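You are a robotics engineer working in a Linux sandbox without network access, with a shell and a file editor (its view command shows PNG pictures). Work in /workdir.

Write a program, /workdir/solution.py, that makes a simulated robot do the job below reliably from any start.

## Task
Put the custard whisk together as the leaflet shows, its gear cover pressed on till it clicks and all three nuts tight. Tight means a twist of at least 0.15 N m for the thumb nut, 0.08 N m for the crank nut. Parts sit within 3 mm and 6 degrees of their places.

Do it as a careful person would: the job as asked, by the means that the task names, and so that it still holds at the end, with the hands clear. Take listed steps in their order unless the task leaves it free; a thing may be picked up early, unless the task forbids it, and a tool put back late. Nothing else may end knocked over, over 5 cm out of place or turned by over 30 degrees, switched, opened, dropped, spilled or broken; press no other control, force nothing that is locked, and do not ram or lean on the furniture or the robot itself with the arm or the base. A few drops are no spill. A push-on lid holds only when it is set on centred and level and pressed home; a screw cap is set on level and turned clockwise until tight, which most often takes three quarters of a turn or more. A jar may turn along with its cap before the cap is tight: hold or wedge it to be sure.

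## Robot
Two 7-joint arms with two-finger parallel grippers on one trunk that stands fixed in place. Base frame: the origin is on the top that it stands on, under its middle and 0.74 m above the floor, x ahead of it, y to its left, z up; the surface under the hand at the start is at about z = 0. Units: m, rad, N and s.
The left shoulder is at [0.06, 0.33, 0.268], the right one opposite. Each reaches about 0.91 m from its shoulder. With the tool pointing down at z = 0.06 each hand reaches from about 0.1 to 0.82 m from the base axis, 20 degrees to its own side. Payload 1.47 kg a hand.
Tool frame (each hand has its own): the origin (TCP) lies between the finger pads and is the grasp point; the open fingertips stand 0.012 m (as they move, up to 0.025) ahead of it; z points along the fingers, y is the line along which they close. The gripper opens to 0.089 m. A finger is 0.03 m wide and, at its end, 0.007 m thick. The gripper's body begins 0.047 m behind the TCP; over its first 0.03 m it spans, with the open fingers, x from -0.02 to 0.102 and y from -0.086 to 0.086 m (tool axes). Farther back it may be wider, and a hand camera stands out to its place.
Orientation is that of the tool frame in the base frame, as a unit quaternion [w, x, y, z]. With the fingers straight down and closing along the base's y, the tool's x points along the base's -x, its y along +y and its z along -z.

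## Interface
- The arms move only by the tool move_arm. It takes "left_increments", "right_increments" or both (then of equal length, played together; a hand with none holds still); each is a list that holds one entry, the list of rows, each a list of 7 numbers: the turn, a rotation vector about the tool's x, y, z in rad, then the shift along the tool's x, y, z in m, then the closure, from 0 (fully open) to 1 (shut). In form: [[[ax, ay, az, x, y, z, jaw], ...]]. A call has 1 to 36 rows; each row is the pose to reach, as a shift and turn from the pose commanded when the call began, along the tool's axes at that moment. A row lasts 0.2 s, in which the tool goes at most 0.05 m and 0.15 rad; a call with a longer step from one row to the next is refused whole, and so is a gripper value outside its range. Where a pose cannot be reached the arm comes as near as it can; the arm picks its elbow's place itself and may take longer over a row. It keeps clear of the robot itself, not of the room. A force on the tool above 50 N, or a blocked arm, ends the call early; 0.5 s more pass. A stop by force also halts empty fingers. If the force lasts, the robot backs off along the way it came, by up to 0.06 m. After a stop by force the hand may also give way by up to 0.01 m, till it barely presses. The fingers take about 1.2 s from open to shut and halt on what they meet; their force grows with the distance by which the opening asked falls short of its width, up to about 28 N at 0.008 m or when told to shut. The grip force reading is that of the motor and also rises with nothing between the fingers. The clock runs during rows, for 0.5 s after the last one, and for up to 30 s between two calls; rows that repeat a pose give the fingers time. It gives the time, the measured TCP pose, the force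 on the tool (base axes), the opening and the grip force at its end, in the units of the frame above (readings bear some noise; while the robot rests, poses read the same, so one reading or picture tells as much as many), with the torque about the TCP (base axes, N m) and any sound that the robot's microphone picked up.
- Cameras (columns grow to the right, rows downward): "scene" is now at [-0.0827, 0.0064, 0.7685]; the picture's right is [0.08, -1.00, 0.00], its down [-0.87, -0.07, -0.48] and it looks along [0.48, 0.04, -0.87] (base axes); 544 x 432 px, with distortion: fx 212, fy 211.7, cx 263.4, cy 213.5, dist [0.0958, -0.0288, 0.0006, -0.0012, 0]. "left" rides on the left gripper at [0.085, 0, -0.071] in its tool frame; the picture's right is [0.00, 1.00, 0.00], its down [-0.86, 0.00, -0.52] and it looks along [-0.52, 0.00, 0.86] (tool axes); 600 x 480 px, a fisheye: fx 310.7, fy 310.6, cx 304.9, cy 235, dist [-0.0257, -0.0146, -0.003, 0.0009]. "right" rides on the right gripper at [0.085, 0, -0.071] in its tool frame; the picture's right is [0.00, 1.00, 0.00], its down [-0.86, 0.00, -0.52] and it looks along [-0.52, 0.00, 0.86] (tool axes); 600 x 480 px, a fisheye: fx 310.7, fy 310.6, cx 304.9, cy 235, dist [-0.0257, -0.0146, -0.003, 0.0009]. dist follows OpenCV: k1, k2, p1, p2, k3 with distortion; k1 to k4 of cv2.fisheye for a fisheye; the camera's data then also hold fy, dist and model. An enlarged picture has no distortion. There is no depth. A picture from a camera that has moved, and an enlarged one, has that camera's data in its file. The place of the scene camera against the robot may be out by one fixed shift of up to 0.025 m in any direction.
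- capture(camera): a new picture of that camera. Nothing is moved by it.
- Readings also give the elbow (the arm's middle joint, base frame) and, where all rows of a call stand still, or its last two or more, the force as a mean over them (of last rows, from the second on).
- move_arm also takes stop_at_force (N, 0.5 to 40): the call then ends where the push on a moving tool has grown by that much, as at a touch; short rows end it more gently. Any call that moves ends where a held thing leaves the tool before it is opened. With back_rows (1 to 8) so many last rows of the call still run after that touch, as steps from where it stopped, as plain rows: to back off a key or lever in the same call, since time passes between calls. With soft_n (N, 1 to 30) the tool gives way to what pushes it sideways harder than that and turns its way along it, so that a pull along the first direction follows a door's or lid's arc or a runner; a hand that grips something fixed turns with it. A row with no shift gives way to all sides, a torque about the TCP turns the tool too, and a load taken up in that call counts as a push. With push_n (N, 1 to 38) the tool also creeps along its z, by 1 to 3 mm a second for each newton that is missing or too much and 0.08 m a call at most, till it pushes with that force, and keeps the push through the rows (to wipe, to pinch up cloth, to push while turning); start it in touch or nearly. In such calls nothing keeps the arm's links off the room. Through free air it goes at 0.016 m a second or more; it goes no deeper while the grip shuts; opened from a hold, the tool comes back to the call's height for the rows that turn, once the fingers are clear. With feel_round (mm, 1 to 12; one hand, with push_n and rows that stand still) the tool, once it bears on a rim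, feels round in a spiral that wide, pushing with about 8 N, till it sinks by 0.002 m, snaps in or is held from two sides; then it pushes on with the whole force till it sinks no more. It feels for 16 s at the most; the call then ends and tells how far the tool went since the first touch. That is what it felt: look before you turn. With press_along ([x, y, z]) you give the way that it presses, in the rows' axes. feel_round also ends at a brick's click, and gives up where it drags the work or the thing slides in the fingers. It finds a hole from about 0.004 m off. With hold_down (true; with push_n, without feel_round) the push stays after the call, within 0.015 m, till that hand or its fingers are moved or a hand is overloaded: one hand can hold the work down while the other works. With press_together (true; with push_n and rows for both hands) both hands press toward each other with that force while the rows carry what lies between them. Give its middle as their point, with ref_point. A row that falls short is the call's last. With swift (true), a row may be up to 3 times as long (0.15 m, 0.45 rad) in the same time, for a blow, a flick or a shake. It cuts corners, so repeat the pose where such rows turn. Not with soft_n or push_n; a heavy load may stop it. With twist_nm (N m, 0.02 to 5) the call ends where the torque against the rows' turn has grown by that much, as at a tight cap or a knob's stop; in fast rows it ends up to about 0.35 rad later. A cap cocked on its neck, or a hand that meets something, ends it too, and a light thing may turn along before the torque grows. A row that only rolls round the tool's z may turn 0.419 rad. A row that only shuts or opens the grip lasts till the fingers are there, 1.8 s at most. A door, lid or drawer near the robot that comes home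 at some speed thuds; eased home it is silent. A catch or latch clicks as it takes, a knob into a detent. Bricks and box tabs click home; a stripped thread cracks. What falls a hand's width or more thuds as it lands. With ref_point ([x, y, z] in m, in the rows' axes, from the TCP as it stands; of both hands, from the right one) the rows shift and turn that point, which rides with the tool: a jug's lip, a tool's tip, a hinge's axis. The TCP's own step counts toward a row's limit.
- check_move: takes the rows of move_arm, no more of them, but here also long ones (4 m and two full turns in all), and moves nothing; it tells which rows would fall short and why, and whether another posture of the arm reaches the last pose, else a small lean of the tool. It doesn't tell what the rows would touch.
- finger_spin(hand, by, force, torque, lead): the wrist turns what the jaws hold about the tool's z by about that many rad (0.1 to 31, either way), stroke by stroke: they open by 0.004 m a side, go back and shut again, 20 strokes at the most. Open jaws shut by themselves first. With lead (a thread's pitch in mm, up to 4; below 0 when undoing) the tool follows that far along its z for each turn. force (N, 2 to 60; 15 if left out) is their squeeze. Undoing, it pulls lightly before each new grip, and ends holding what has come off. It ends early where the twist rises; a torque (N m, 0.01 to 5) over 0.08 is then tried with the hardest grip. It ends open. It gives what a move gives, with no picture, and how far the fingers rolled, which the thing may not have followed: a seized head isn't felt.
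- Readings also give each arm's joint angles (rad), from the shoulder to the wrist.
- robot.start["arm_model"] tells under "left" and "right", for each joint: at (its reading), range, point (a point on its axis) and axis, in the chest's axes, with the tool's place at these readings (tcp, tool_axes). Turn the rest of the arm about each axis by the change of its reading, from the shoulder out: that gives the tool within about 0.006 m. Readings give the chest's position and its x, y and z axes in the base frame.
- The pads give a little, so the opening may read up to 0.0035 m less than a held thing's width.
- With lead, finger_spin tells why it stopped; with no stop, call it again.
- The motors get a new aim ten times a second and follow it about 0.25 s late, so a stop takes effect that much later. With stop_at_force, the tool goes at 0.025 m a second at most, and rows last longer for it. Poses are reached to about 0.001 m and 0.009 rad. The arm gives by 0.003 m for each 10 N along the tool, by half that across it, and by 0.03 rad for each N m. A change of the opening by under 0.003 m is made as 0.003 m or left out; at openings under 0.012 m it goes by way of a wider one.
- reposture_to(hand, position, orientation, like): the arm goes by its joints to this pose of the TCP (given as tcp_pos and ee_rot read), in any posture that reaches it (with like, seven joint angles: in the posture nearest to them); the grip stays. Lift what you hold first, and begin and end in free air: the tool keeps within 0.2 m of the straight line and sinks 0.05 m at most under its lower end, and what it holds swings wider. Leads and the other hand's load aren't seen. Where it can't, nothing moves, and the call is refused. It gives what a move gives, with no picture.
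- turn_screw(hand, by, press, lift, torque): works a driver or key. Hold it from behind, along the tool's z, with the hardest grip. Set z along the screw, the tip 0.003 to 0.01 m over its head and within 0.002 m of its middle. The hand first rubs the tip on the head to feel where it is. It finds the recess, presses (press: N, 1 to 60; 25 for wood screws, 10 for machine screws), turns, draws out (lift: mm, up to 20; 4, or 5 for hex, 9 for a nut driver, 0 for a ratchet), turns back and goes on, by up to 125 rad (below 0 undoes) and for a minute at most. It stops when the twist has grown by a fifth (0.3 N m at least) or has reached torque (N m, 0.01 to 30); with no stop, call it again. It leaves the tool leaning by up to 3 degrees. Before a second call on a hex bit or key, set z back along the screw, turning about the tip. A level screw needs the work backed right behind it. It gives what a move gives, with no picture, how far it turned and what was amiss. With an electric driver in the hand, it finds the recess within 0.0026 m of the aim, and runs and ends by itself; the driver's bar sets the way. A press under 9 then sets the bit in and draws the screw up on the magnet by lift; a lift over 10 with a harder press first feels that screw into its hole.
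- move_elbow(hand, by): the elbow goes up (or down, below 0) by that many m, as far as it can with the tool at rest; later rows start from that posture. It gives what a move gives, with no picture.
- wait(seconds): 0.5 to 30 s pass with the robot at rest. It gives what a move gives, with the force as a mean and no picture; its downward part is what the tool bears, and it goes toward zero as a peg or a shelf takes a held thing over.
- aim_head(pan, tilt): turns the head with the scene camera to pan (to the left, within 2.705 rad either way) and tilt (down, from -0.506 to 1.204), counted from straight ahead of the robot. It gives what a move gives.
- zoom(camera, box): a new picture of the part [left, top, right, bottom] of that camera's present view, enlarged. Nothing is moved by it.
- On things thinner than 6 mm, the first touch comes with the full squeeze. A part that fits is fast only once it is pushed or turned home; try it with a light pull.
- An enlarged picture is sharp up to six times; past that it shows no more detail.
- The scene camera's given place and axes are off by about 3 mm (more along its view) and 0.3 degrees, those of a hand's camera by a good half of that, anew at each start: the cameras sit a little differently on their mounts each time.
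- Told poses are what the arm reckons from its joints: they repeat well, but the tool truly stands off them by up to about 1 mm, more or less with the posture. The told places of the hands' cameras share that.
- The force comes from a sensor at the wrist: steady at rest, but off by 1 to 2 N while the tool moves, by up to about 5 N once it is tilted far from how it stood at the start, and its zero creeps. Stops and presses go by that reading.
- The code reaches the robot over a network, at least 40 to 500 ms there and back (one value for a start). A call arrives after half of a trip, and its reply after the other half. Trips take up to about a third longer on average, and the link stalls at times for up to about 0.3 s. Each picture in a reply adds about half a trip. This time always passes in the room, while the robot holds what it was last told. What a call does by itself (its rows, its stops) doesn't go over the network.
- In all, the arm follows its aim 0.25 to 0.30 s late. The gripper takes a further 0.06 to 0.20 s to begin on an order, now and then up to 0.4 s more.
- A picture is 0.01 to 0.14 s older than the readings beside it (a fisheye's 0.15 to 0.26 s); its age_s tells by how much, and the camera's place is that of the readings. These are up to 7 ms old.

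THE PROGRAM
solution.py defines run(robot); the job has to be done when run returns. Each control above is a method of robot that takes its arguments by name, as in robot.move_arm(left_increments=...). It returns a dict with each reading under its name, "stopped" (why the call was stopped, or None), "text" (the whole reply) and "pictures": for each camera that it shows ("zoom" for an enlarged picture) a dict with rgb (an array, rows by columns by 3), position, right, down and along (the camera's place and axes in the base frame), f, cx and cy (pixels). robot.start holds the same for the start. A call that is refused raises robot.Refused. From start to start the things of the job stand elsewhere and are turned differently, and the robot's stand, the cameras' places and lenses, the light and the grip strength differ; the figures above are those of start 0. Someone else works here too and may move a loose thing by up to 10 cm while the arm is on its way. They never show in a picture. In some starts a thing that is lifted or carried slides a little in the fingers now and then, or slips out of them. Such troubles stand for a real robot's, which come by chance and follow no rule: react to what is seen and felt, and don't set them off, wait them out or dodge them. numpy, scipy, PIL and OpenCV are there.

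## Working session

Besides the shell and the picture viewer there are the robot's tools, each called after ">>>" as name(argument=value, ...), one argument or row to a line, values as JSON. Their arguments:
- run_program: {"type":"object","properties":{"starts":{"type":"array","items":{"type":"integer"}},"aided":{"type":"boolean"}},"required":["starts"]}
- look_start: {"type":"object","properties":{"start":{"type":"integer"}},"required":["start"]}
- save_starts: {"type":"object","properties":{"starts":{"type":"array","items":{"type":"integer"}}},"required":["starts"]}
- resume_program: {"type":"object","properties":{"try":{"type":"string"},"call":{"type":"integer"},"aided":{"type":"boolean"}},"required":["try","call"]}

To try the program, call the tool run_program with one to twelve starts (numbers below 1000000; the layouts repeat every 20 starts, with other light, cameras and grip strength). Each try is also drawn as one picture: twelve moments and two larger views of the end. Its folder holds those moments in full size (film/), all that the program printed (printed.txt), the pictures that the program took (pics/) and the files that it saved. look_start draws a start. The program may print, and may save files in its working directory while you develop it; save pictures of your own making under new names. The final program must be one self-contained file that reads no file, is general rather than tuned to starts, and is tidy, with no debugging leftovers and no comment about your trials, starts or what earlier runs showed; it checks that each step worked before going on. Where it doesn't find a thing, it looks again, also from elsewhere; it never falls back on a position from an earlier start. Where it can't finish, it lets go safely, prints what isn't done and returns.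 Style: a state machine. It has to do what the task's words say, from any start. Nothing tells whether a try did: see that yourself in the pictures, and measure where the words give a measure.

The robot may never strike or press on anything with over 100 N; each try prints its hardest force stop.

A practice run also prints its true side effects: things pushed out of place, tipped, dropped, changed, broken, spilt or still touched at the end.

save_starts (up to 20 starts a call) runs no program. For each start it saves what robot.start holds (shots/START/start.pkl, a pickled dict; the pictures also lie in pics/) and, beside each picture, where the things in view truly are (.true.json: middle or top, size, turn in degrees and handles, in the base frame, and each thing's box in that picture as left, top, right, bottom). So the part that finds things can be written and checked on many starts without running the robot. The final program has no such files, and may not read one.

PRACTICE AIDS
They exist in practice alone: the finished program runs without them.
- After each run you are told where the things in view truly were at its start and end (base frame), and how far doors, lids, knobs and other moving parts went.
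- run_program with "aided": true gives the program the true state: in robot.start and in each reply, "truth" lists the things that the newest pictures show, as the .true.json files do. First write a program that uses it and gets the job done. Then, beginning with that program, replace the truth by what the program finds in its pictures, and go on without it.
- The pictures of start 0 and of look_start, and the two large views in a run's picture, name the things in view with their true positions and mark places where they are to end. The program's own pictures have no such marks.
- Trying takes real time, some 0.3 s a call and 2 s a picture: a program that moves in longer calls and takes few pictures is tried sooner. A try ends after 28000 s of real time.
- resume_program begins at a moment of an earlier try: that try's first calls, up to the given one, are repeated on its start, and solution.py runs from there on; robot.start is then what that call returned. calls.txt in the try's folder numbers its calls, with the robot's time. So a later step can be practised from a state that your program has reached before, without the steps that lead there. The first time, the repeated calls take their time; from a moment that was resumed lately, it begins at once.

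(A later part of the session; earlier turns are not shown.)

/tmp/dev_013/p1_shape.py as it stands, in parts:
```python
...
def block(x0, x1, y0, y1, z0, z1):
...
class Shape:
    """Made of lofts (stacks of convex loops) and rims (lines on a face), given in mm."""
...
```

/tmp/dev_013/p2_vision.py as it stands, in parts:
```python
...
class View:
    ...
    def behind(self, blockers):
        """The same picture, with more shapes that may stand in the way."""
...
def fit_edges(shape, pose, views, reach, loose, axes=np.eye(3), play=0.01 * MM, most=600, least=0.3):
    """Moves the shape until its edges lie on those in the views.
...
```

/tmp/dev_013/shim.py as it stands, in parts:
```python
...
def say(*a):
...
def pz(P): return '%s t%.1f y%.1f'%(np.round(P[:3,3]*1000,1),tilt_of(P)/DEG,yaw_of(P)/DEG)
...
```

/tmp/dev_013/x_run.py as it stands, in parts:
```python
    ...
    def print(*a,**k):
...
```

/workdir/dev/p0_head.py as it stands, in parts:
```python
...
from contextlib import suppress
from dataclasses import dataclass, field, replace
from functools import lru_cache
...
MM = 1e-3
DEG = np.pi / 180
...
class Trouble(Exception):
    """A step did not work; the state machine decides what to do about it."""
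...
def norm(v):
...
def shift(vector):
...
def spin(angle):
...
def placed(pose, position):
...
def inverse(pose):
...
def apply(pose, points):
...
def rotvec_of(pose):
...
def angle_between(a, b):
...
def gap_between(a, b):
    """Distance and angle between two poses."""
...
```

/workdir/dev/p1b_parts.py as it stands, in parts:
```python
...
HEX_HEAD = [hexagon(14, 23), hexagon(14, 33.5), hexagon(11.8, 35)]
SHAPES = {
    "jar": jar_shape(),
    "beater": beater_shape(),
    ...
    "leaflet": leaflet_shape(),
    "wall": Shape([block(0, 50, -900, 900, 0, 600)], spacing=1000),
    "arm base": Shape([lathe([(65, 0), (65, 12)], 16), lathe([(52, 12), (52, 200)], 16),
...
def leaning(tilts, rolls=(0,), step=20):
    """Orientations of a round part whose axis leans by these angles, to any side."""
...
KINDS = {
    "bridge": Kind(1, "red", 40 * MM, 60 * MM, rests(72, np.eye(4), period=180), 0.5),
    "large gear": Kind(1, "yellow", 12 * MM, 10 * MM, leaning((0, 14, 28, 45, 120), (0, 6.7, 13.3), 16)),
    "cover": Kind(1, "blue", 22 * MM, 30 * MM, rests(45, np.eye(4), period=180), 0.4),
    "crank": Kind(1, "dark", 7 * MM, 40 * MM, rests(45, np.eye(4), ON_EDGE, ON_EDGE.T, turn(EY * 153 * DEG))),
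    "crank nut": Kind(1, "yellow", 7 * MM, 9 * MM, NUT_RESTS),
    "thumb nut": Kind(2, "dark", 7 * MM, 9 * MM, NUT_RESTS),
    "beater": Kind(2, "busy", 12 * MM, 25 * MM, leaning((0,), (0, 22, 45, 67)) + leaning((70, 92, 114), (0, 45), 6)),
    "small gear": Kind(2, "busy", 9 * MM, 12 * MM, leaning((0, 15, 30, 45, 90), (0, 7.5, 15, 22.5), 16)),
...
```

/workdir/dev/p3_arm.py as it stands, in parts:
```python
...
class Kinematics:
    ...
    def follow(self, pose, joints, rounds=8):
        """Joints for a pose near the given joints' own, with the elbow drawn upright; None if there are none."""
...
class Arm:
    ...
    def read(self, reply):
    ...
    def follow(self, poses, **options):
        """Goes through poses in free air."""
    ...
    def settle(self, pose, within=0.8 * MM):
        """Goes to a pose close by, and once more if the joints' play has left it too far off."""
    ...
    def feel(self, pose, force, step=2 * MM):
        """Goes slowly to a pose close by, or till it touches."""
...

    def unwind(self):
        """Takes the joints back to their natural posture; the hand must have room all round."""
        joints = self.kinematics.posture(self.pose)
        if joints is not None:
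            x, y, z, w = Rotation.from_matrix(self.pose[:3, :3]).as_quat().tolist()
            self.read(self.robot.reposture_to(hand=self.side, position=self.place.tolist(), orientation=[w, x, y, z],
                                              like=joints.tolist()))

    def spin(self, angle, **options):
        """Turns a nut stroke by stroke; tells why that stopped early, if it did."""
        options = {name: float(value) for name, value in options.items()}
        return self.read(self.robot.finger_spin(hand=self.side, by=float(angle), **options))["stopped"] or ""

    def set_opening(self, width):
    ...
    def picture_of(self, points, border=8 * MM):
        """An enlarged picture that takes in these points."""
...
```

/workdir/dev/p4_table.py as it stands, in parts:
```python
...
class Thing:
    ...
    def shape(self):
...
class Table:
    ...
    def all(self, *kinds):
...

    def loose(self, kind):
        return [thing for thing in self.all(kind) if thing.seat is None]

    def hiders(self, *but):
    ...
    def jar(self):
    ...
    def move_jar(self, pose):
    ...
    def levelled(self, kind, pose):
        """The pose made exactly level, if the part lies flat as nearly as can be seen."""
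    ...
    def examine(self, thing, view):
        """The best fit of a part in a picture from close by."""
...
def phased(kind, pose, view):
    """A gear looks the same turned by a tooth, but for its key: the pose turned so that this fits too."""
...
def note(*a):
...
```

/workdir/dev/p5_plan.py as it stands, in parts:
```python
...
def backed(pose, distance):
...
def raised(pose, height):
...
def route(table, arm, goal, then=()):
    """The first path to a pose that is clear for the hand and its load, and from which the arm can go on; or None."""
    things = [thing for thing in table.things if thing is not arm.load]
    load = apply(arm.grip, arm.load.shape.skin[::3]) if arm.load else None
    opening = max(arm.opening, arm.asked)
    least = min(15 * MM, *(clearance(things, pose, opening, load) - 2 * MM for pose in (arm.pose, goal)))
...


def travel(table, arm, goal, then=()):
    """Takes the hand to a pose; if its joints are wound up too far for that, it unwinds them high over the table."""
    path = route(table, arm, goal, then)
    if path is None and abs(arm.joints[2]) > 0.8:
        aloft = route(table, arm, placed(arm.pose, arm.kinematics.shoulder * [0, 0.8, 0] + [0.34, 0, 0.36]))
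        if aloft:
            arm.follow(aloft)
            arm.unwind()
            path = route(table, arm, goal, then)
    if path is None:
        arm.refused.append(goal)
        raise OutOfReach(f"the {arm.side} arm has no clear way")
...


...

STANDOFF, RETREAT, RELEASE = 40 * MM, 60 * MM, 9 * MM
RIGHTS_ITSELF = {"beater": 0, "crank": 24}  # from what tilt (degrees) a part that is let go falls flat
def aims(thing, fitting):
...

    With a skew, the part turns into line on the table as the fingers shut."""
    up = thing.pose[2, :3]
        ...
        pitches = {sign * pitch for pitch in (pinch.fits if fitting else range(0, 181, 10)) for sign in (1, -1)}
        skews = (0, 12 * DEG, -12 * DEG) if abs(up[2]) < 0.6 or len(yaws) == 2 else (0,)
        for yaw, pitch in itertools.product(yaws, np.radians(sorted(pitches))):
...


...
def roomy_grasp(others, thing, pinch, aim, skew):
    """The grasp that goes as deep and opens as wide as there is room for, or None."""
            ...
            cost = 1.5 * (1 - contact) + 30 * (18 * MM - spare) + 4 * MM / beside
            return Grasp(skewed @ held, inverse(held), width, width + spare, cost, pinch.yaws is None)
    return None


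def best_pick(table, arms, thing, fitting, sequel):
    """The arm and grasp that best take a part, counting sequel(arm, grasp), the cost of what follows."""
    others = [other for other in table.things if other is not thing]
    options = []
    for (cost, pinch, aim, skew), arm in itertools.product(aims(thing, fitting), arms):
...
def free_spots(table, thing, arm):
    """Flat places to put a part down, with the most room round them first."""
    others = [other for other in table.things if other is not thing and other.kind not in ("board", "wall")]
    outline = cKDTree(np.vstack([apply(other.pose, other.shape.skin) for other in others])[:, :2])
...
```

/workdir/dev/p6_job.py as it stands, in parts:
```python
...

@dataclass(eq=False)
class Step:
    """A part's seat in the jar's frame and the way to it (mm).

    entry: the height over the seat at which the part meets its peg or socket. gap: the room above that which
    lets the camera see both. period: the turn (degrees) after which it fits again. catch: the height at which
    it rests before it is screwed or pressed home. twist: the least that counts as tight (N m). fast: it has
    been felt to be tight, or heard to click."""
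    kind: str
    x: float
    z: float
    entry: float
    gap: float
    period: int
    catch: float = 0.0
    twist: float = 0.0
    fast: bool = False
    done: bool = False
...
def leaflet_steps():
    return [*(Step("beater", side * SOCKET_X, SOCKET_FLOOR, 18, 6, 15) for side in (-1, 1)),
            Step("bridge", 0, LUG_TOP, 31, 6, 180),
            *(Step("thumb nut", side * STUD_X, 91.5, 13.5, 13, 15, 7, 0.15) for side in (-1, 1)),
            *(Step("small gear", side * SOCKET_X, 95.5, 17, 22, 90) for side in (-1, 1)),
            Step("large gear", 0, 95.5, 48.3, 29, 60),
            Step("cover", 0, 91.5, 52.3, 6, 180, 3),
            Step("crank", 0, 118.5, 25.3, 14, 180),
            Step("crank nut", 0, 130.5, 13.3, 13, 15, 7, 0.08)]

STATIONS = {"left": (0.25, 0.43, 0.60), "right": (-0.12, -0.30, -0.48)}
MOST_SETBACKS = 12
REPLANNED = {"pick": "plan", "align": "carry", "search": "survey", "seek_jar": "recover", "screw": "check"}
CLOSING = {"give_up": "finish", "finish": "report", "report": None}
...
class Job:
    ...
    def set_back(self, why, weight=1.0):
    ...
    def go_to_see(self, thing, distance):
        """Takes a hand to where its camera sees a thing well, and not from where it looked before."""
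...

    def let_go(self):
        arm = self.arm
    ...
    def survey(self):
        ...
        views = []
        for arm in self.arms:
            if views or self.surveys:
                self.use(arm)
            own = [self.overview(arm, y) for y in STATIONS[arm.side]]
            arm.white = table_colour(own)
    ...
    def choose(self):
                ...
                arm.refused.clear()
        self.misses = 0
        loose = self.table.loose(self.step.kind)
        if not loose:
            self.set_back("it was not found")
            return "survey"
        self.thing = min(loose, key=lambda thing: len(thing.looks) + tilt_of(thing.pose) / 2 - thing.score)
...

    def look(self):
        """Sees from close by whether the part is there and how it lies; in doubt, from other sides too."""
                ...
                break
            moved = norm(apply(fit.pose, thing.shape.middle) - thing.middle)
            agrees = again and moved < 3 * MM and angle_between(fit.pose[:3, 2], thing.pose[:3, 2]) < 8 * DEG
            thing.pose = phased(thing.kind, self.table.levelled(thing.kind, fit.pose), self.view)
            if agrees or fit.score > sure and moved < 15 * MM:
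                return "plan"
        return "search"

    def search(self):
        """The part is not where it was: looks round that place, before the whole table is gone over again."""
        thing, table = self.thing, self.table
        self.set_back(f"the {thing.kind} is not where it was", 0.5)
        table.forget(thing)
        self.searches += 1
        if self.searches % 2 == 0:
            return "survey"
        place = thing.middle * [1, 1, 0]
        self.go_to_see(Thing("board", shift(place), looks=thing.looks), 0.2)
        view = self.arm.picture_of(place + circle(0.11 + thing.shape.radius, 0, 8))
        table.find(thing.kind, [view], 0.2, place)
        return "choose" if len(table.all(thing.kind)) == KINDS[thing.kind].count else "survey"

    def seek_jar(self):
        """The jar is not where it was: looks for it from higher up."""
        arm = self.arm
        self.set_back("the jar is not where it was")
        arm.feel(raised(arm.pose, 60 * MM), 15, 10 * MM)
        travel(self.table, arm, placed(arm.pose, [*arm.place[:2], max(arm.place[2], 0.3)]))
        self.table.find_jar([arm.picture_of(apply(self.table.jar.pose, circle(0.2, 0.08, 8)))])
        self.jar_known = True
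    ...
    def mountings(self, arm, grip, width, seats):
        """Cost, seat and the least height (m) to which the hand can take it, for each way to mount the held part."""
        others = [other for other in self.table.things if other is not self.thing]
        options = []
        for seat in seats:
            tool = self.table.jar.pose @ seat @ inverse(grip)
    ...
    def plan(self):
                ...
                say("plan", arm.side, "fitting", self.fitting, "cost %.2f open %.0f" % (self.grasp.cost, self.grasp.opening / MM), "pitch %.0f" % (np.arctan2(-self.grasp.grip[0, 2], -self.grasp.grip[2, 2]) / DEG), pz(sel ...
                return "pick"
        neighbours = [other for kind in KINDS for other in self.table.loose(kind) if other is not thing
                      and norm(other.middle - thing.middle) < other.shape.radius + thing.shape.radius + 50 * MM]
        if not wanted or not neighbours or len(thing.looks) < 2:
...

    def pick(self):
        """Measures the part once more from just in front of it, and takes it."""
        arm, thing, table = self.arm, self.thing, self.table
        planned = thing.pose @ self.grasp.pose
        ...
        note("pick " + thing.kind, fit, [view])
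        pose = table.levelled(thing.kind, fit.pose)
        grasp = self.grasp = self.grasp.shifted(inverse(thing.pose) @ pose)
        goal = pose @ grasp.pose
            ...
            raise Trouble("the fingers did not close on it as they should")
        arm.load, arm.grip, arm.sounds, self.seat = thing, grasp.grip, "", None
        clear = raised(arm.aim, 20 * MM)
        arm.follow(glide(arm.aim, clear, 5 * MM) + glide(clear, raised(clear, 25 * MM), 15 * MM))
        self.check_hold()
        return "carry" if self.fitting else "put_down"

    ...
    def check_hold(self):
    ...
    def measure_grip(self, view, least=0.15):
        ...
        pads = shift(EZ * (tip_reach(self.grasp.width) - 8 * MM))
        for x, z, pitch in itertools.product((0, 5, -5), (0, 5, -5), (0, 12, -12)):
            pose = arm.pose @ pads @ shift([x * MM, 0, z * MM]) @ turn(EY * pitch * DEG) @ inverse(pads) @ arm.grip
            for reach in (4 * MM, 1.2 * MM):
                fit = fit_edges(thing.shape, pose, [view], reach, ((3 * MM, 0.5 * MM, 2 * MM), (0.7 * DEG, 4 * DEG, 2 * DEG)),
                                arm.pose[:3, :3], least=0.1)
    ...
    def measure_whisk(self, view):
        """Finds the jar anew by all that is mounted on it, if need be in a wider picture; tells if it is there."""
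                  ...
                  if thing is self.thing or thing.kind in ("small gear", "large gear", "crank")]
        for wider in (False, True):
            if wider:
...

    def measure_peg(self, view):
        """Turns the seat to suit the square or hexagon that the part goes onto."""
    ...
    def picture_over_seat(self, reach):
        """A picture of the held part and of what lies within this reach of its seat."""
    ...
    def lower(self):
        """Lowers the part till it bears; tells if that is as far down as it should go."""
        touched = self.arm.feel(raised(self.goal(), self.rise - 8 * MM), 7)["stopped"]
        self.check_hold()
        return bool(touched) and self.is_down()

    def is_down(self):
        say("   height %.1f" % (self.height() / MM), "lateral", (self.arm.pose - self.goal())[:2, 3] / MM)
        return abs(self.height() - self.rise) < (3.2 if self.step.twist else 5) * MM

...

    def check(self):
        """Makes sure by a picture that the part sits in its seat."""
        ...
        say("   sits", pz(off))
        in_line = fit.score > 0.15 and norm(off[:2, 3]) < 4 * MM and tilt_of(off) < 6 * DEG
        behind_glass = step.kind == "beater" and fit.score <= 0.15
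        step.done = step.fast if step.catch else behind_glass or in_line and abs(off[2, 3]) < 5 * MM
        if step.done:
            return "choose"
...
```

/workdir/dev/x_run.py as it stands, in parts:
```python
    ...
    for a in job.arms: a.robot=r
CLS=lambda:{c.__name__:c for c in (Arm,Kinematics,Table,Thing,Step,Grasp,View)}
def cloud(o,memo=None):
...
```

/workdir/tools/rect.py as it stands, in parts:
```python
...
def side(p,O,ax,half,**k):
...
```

```bash
cd /workdir && cp -r dev /tmp/dev_015 && python3 - <<'F'
def edit(p):
    global s,path
    if 'path' in globals(): open(path,'w').write(s)
    path=p
    if p: s=open(p).read()
def rep(a,b,n=1):
    global s
    assert s.count(a)==n,(a,s.count(a)); s=s.replace(a,b)

edit('dev/p1b_parts.py')
rep('''    "wall": Shape([block(0, 50, -900, 900, 0, 600)], spacing=1000),''',
    '''    "wall": Shape([block(0, 50, -900, 900, 0, 615), SHELF], spacing=1000),''')
rep('''SHAPES = {
    "jar"''','''SHELF = block(-300, 0, -900, 900, 615, 900)
SHAPES = {
    "jar"''')
rep('''leaning((0,), (0, 22, 45, 67)) + leaning((70, 92, 114), (0, 45), 6)),''',
    '''leaning((0,), (0, 22, 45, 67)) + leaning((12, 25, 45), (0,), 8)
                   + leaning((70, 92, 114), (0, 45), 6)),''')

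edit('dev/p3_arm.py')
a=s.index('    def unwind(self):'); b=s.index('    def spin(self')
s=s[:a]+'''    def raise_elbow(self):
        q = self.joints.copy()
        self.read(self.robot.move_elbow(hand=self.side, by=0.3))
        say("   elbow", q, self.joints)

'''+s[b:]

edit('dev/p5_plan.py')
rep('''    """Takes the hand to a pose; if its joints are wound up too far for that, it unwinds them high over the table."""
    path = route(table, arm, goal, then)
    if path is None and abs(arm.joints[2]) > 0.8:
        aloft = route(table, arm, placed(arm.pose, arm.kinematics.shoulder * [0, 0.8, 0] + [0.34, 0, 0.36]))
        if aloft:
            arm.follow(aloft)
            arm.unwind()
            path = route(table, arm, goal, then)
    if path is None:
''','''    """Takes the hand to a pose from which it can go on through some more."""
    path = route(table, arm, goal, then)
    if path is None and abs(arm.joints[2]) > 0.5:
        arm.raise_elbow()
        path = route(table, arm, goal, then)
    if path is None:
''')
a=s.index('@dataclass\nclass Grasp:'); b=s.index('STANDOFF, RETREAT')
s=s[:a]+'''@dataclass
class Grasp:
    """pose: the tool's in the part's frame before the fingers shut. grip: the part's in the tool's frame after."""
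    pinch: Pinch
    aim: np.ndarray
    skew: float
    pose: np.ndarray
    grip: np.ndarray
    opening: float
    cost: float

    @property
    def width(self):
        return self.pinch.width * MM


'''+s[b:]
rep('''    With a skew, the part turns into line on the table as the fingers shut."""''',
    '''    With a skew, a thin shaft turns into line on the table as the fingers shut."""''')
rep('''if abs(up[2]) < 0.6 or len(yaws) == 2 else (0,)''','''if abs(up[2]) < 0.6 and pinch.width < 10 else (0,)''')
rep('''            return Grasp(skewed @ held, inverse(held), width, width + spare, cost, pinch.yaws is None)
    return None
''','''            return Grasp(pinch, aim, skew, skewed @ held, inverse(held), width + spare, cost)
    return None


def refitted(table, thing, grasp, before):
    """The grasp made to suit a part that was thought to lie as before; on a round place, its roll is not followed."""
    roll = 0.0 if grasp.pinch.yaws else rotvec_of(inverse(before) @ thing.pose)[2]
    return roomy_grasp(table.but(thing), thing, grasp.pinch, spin(-roll) @ grasp.aim, grasp.skew)
''')
rep('''    others = [other for other in table.things if other is not thing]
''','''    others = table.but(thing)
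''',2)
rep('''    things = [thing for thing in table.things if thing is not arm.load]
''','''    things = table.but(arm.load)
''')
rep('''[other for other in table.things if other is not thing and other.kind not in ("board", "wall")]''','''[other for other in table.but(thing) if other.kind not in ("board", "wall")]''')

edit('dev/p4_table.py')
rep('''    def loose(self, kind):
        return [thing for thing in self.all(kind) if thing.seat is None]
''','''    def but(self, one):
        return [thing for thing in self.things if thing is not one]

    def loose(self, *kinds):
        return [thing for thing in self.all(*kinds) if thing.seat is None]
''')

edit('dev/p0_head.py')
rep('dataclass, field, replace','dataclass, field')

edit('dev/p6_job.py')
rep('''    it rests before it is screwed or pressed home. twist: the least that counts as tight (N m). fast: it has
    been felt to be tight, or heard to click."""''','''    it rests before it is screwed or pressed home. slack: how far off that height it may seem to be. twist: the
    least that counts as tight (N m). fast: it has been felt to be tight, or heard to click."""''')
rep('''    catch: float = 0.0
''','''    catch: float = 0.0
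    slack: float = 5.0
''')
rep('SOCKET_FLOOR, 18, 6, 15)','SOCKET_FLOOR, 18, 6, 15, slack=10)')
rep('13.5, 13, 15, 7, 0.15)','13.5, 13, 15, catch=7, slack=3.2, twist=0.15)')
rep('52.3, 6, 180, 3)','52.3, 6, 180, catch=3)')
rep('13.3, 13, 15, 7, 0.08)','13.3, 13, 15, catch=7, slack=3.2, twist=0.08)')
rep('''        self.misses = 0
        loose =''','''        self.misses = 0
        for self.thing in self.table.loose(*KINDS):
            if self.thing.score < 0.3 and self.thing.kind != "large gear" and not self.thing.looks and self.surveys < 4:
                return "verify"
        loose =''')
a=s.index('    def look(self):'); b=s.index('    def search(self):')
s=s[:a]+'''    def confirm(self):
        """Sees from close by whether the part is there and how it lies; in doubt, from other sides too."""
        thing, sure = self.thing, KINDS[self.thing.kind].sure
        for again in range(3):
            self.view = self.close_up(thing)
            fit = self.table.examine(thing, self.view)
            note("look " + thing.kind, fit, [self.view])
            if fit.score < 0.6 * sure:
                break
            moved = norm(apply(fit.pose, thing.shape.middle) - thing.middle)
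            agrees = again and moved < 3 * MM and angle_between(fit.pose[:3, 2], thing.pose[:3, 2]) < 8 * DEG
            thing.pose = phased(thing.kind, self.table.levelled(thing.kind, fit.pose), self.view)
            if agrees or fit.score > sure and moved < 15 * MM:
                return True
        return False

    def verify(self):
        """Makes sure of a doubtful find at once, lest the true part stand in the hands' way unknown."""
        return "choose" if self.confirm() else "search"

    def look(self):
        return "plan" if self.confirm() else "search"

'''+s[b:]
rep('''    def let_go(self):''','''    def close_up(self, thing, border=14 * MM):
        self.go_to_see(thing, 0.085 + 0.5 * thing.shape.radius)
        return self.arm.picture_of(thing.corners, border)

    def let_go(self):''')
rep('''        others = [other for other in self.table.things if other is not self.thing]
        options = []
''','''        others, options = self.table.but(self.thing), []
''')
rep('''        neighbours = [other for kind in KINDS for other in self.table.loose(kind) if other is not thing
''','''        for arm in self.arms:
            arm.refused.clear()
        neighbours = [other for other in self.table.loose(*KINDS) if other is not thing
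''')
a=s.index('        pose = table.levelled(thing.kind, fit.pose)\n        grasp ='); b=s.index('        arm.load, arm.grip, arm.sounds')
s=s[:a]+'''        moved = norm(apply(fit.pose, thing.shape.middle) - thing.middle)
        if fit.score < 0.6 * KINDS[thing.kind].sure or moved > 6 * MM:
            self.set_back(f"the {thing.kind} does not lie as it did", 0.5)
            return "look"
        before, thing.pose = thing.pose, table.levelled(thing.kind, fit.pose)
        grasp = refitted(table, thing, self.grasp, before)
        if grasp: say("   moved %.1f mm %.1f deg" % tuple(np.divide(gap_between(planned, thing.pose @ grasp.pose), (MM, DEG))))
        if grasp is None or np.divide(gap_between(planned, thing.pose @ grasp.pose), (8 * MM, 12 * DEG)).max() > 1:
            self.set_back("the grasp does not suit it after all", 0.5)
            return "plan"
        self.grasp = grasp
        return "take"

    def take(self):
        """Goes down round the part, shuts the fingers and lifts it. A grasp that is baulked is not tried again."""
        arm, thing, grasp = self.arm, self.thing, self.grasp
        goal = thing.pose @ grasp.pose
        arm.asked = grasp.opening
        arm.settle(backed(goal, 22 * MM), 1.2 * MM)
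        arm.feel(goal, 6, 3 * MM)
        if gap_between(arm.pose, goal)[0] < 4 * MM:
            arm.set_opening(0.0)
        if arm.opening > grasp.width + 2 * MM:
            arm.refused.append(goal)
            raise Trouble("something is in the fingers' way")
        if arm.opening < grasp.width - 4.5 * MM:
            raise Trouble("the fingers did not close on it")
'''+s[b:]
rep('''        """Measures the part once more from just in front of it, and takes it."""
''','''        """Measures the part once more from just in front of it, and makes the grasp suit that."""
''')
rep('    def pick(self):','    def approach(self):')
rep('''                return "pick"''','''                return "approach"''')
rep('REPLANNED = {"pick": "plan",','REPLANNED = {"approach": "plan",')
rep('''        for x, z, pitch in itertools.product((0, 5, -5), (0, 5, -5), (0, 12, -12)):
''','''        # A beater seen from the side or end on shows too little of its swing to be trusted.
        pitches, give = ((0,), 0.25 * DEG) if thing.kind == "beater" else ((0, 12, -12), 4 * DEG)
        for x, z, pitch in itertools.product((0, 5, -5), (0, 5, -5), pitches):
''')
rep('(0.7 * DEG, 4 * DEG, 2 * DEG)),','(0.7 * DEG, give, 2 * DEG)),')
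a=s.index('        for wider in (False, True):'); b=s.index('    def measure_peg(self')
s=s[:a]+'''
        def best(view, moves):
            fits = []
            for x, y, yaw in moves:
                pose = table.jar.pose @ shift([x * MM, y * MM, 0]) @ spin(yaw * DEG)
                for reach in (4 * MM, 1.2 * MM):
                    fit = fit_edges(shape, pose, [view], reach, JAR_LOOSE, most=2500, least=0.15)
                    pose = fit.pose
                fits.append(fit)
                if fit.score > 0.42:
                    break
            fit = max(fits, key=lambda fit: fit.score + 0.03 * (fit is fits[0]))
            note("whisk", fit, [view], shape)
            return fit

        fit = best(view.behind(hiders), [(0, 0, 0)])
        if fit.score < 0.38:
            view = self.arm.picture_of(apply(table.jar.pose, shape.corners))
            fit = best(view.behind(hiders), itertools.product((0, 7, -7), (0, 7, -7), (0, 4, -4)))
        self.jar_known = fit.score > 0.24
        if self.jar_known:
            table.move_jar(fit.pose)
        return self.jar_known

'''+s[b:]
rep('''MOST_SETBACKS = 12
''','''JAR_LOOSE = ((4 * MM, 4 * MM, MM), (0.15 * DEG, 0.15 * DEG, 2 * DEG))
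MOST_SETBACKS = 12
''')
rep('''        """Lowers the part till it bears; tells if that is as far down as it should go."""
        touched = self.arm.feel(raised(self.goal(), self.rise - 8 * MM), 7)["stopped"]
        self.check_hold()
        return bool(touched) and self.is_down()
''','''        """Lowers the part till it bears, and pushes it over a chamfer; tells if it is as far down as it should go."""
        for force in (7,) if self.step.kind == "bridge" else (7, 13):
            touched = self.arm.feel(raised(self.goal(), self.rise - 8 * MM), force)["stopped"]
            self.check_hold()
            if not touched or self.is_down():
                return bool(touched)
        return False
''')
rep('''(3.2 if self.step.twist else 5) * MM''','''self.step.slack * MM''')
rep('''        self.check_hold()
        return self.is_down() or self.step.period''','''        if not self.measure_whisk(self.picture_over_seat(0.06)):
            return False
        return self.is_down() or self.step.period''')
a=s.index('    def check(self):'); b=s.index('        in_line = fit.score')
s=s[:a]+'''    def seat_fit(self, view):
        """The part's fit in its seat, or somewhat over it."""
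        thing, table = self.thing, self.table
        view = view.behind(table.hiders(thing, *table.all("cover", "beater"), table.jar))
        fits = [fit_edges(thing.shape, raised(thing.pose, height * MM), [view], 2 * MM, ((MM, MM, 3 * MM), 2 * DEG), least=0.1)
                for height in np.arange(0, self.step.entry + 1, 4)]
        fit = max(fits, key=lambda fit: fit.score + 0.06 * (fit is fits[0]))
        note("seated " + thing.kind, fit, [view], thing.shape)
        return fit

    def check(self):
        """Makes sure by a picture that the part sits in its seat; in doubt, by one more from another side."""
        thing, step = self.thing, self.step
        self.table.move_jar(self.table.jar.pose)
        thing.looks = [(self.arm.pose @ self.arm.mount)[:3, 3]]
        for again in (False, True):
            view = self.close_up(thing, 25 * MM) if again else self.arm.picture_of(thing.corners, 25 * MM)
            if not self.measure_whisk(view):
                return "seek_jar"
            fit = self.seat_fit(view)
            if fit.score > 0.33 or step.fast:
                break
        off = inverse(thing.pose) @ fit.pose
        say("   sits", pz(off))
'''+s[b:]
rep('''        in_line = fit.score > 0.15 and''','''        in_line = fit.score > 0.2 and''')
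rep('''        behind_glass = step.kind == "beater" and fit.score <= 0.15
        step.done = step.fast if step.catch else behind_glass or in_line and abs(off[2, 3]) < 5 * MM
''','''        step.done = step.fast if step.catch else in_line and abs(off[2, 3]) < 5 * MM
''')
edit(None)
F
sed -i 's/(Arm,Kinematics,Table,Thing,Step,Grasp,View)/(Arm,Kinematics,Table,Thing,Step,Grasp,View,Pinch)/' dev/x_run.py
tools/dev.sh ''; grep -h "   whisk" runs/015*/log.txt | grep -o "whisk \[[0-9.]*" | cut -d'[' -f2 | python3 -c "
import sys,numpy as np
a=np.array([float(x) for x in sys.stdin]); print(len(a),np.histogram(a,[0,.1,.2,.25,.3,.35,.38,.42,.5,.6,1]))"
```

```text
2287 solution.py
338 (array([  1,   0,   0,   1,   5,   9,  14,  68, 141,  99]), array([0.  , 0.1 , 0.2 , 0.25, 0.3 , 0.35, 0.38, 0.42, 0.5 , 0.6 , 1.  ]))
```

```bash
cd /workdir && ls && ls dev tools && wc -l dev/*.py solution.py && ls runs | tail -30
```

```text
__pycache__
dev
pics
runs
shots
solution.py
start0
tools
v
dev:
exp_arm.py
lib.py
models_fit.py
p0_head.py
p1_shape.py
p1b_parts.py
p2_vision.py
p3_arm.py
p4_table.py
p5_plan.py
p6_job.py
shim.py
x_exp.py
x_run.py
x_survey.py

tools:
build.sh
dev.sh
gs.py
lay.py
lg.py
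mont.py
rect.py
sf.py
showlog.py
sv.py
svs.py
tfind.py
tlook.py
tplan.py
    52 dev/exp_arm.py
    94 dev/lib.py
    32 dev/models_fit.py
   127 dev/p0_head.py
   123 dev/p1_shape.py
   173 dev/p1b_parts.py
   233 dev/p2_vision.py
   221 dev/p3_arm.py
   308 dev/p4_table.py
   339 dev/p5_plan.py
   667 dev/p6_job.py
    32 dev/shim.py
    18 dev/x_exp.py
    64 dev/x_run.py
    22 dev/x_survey.py
  2287 solution.py
  4792 total
008_start3
009_start10
010_start10
010_start14
010_start18
010_start3
011_start10
012_start10
013_start20
013_start21
013_start24
013_start28
013_start29
013_start33
013_start37
013_start39
014_start3
015_start21
015_start22
015_start24
015_start25
015_start26
015_start28
015_start29
015_start33
015_start37
015_start39
016_start20
016_start33
017_start20
```

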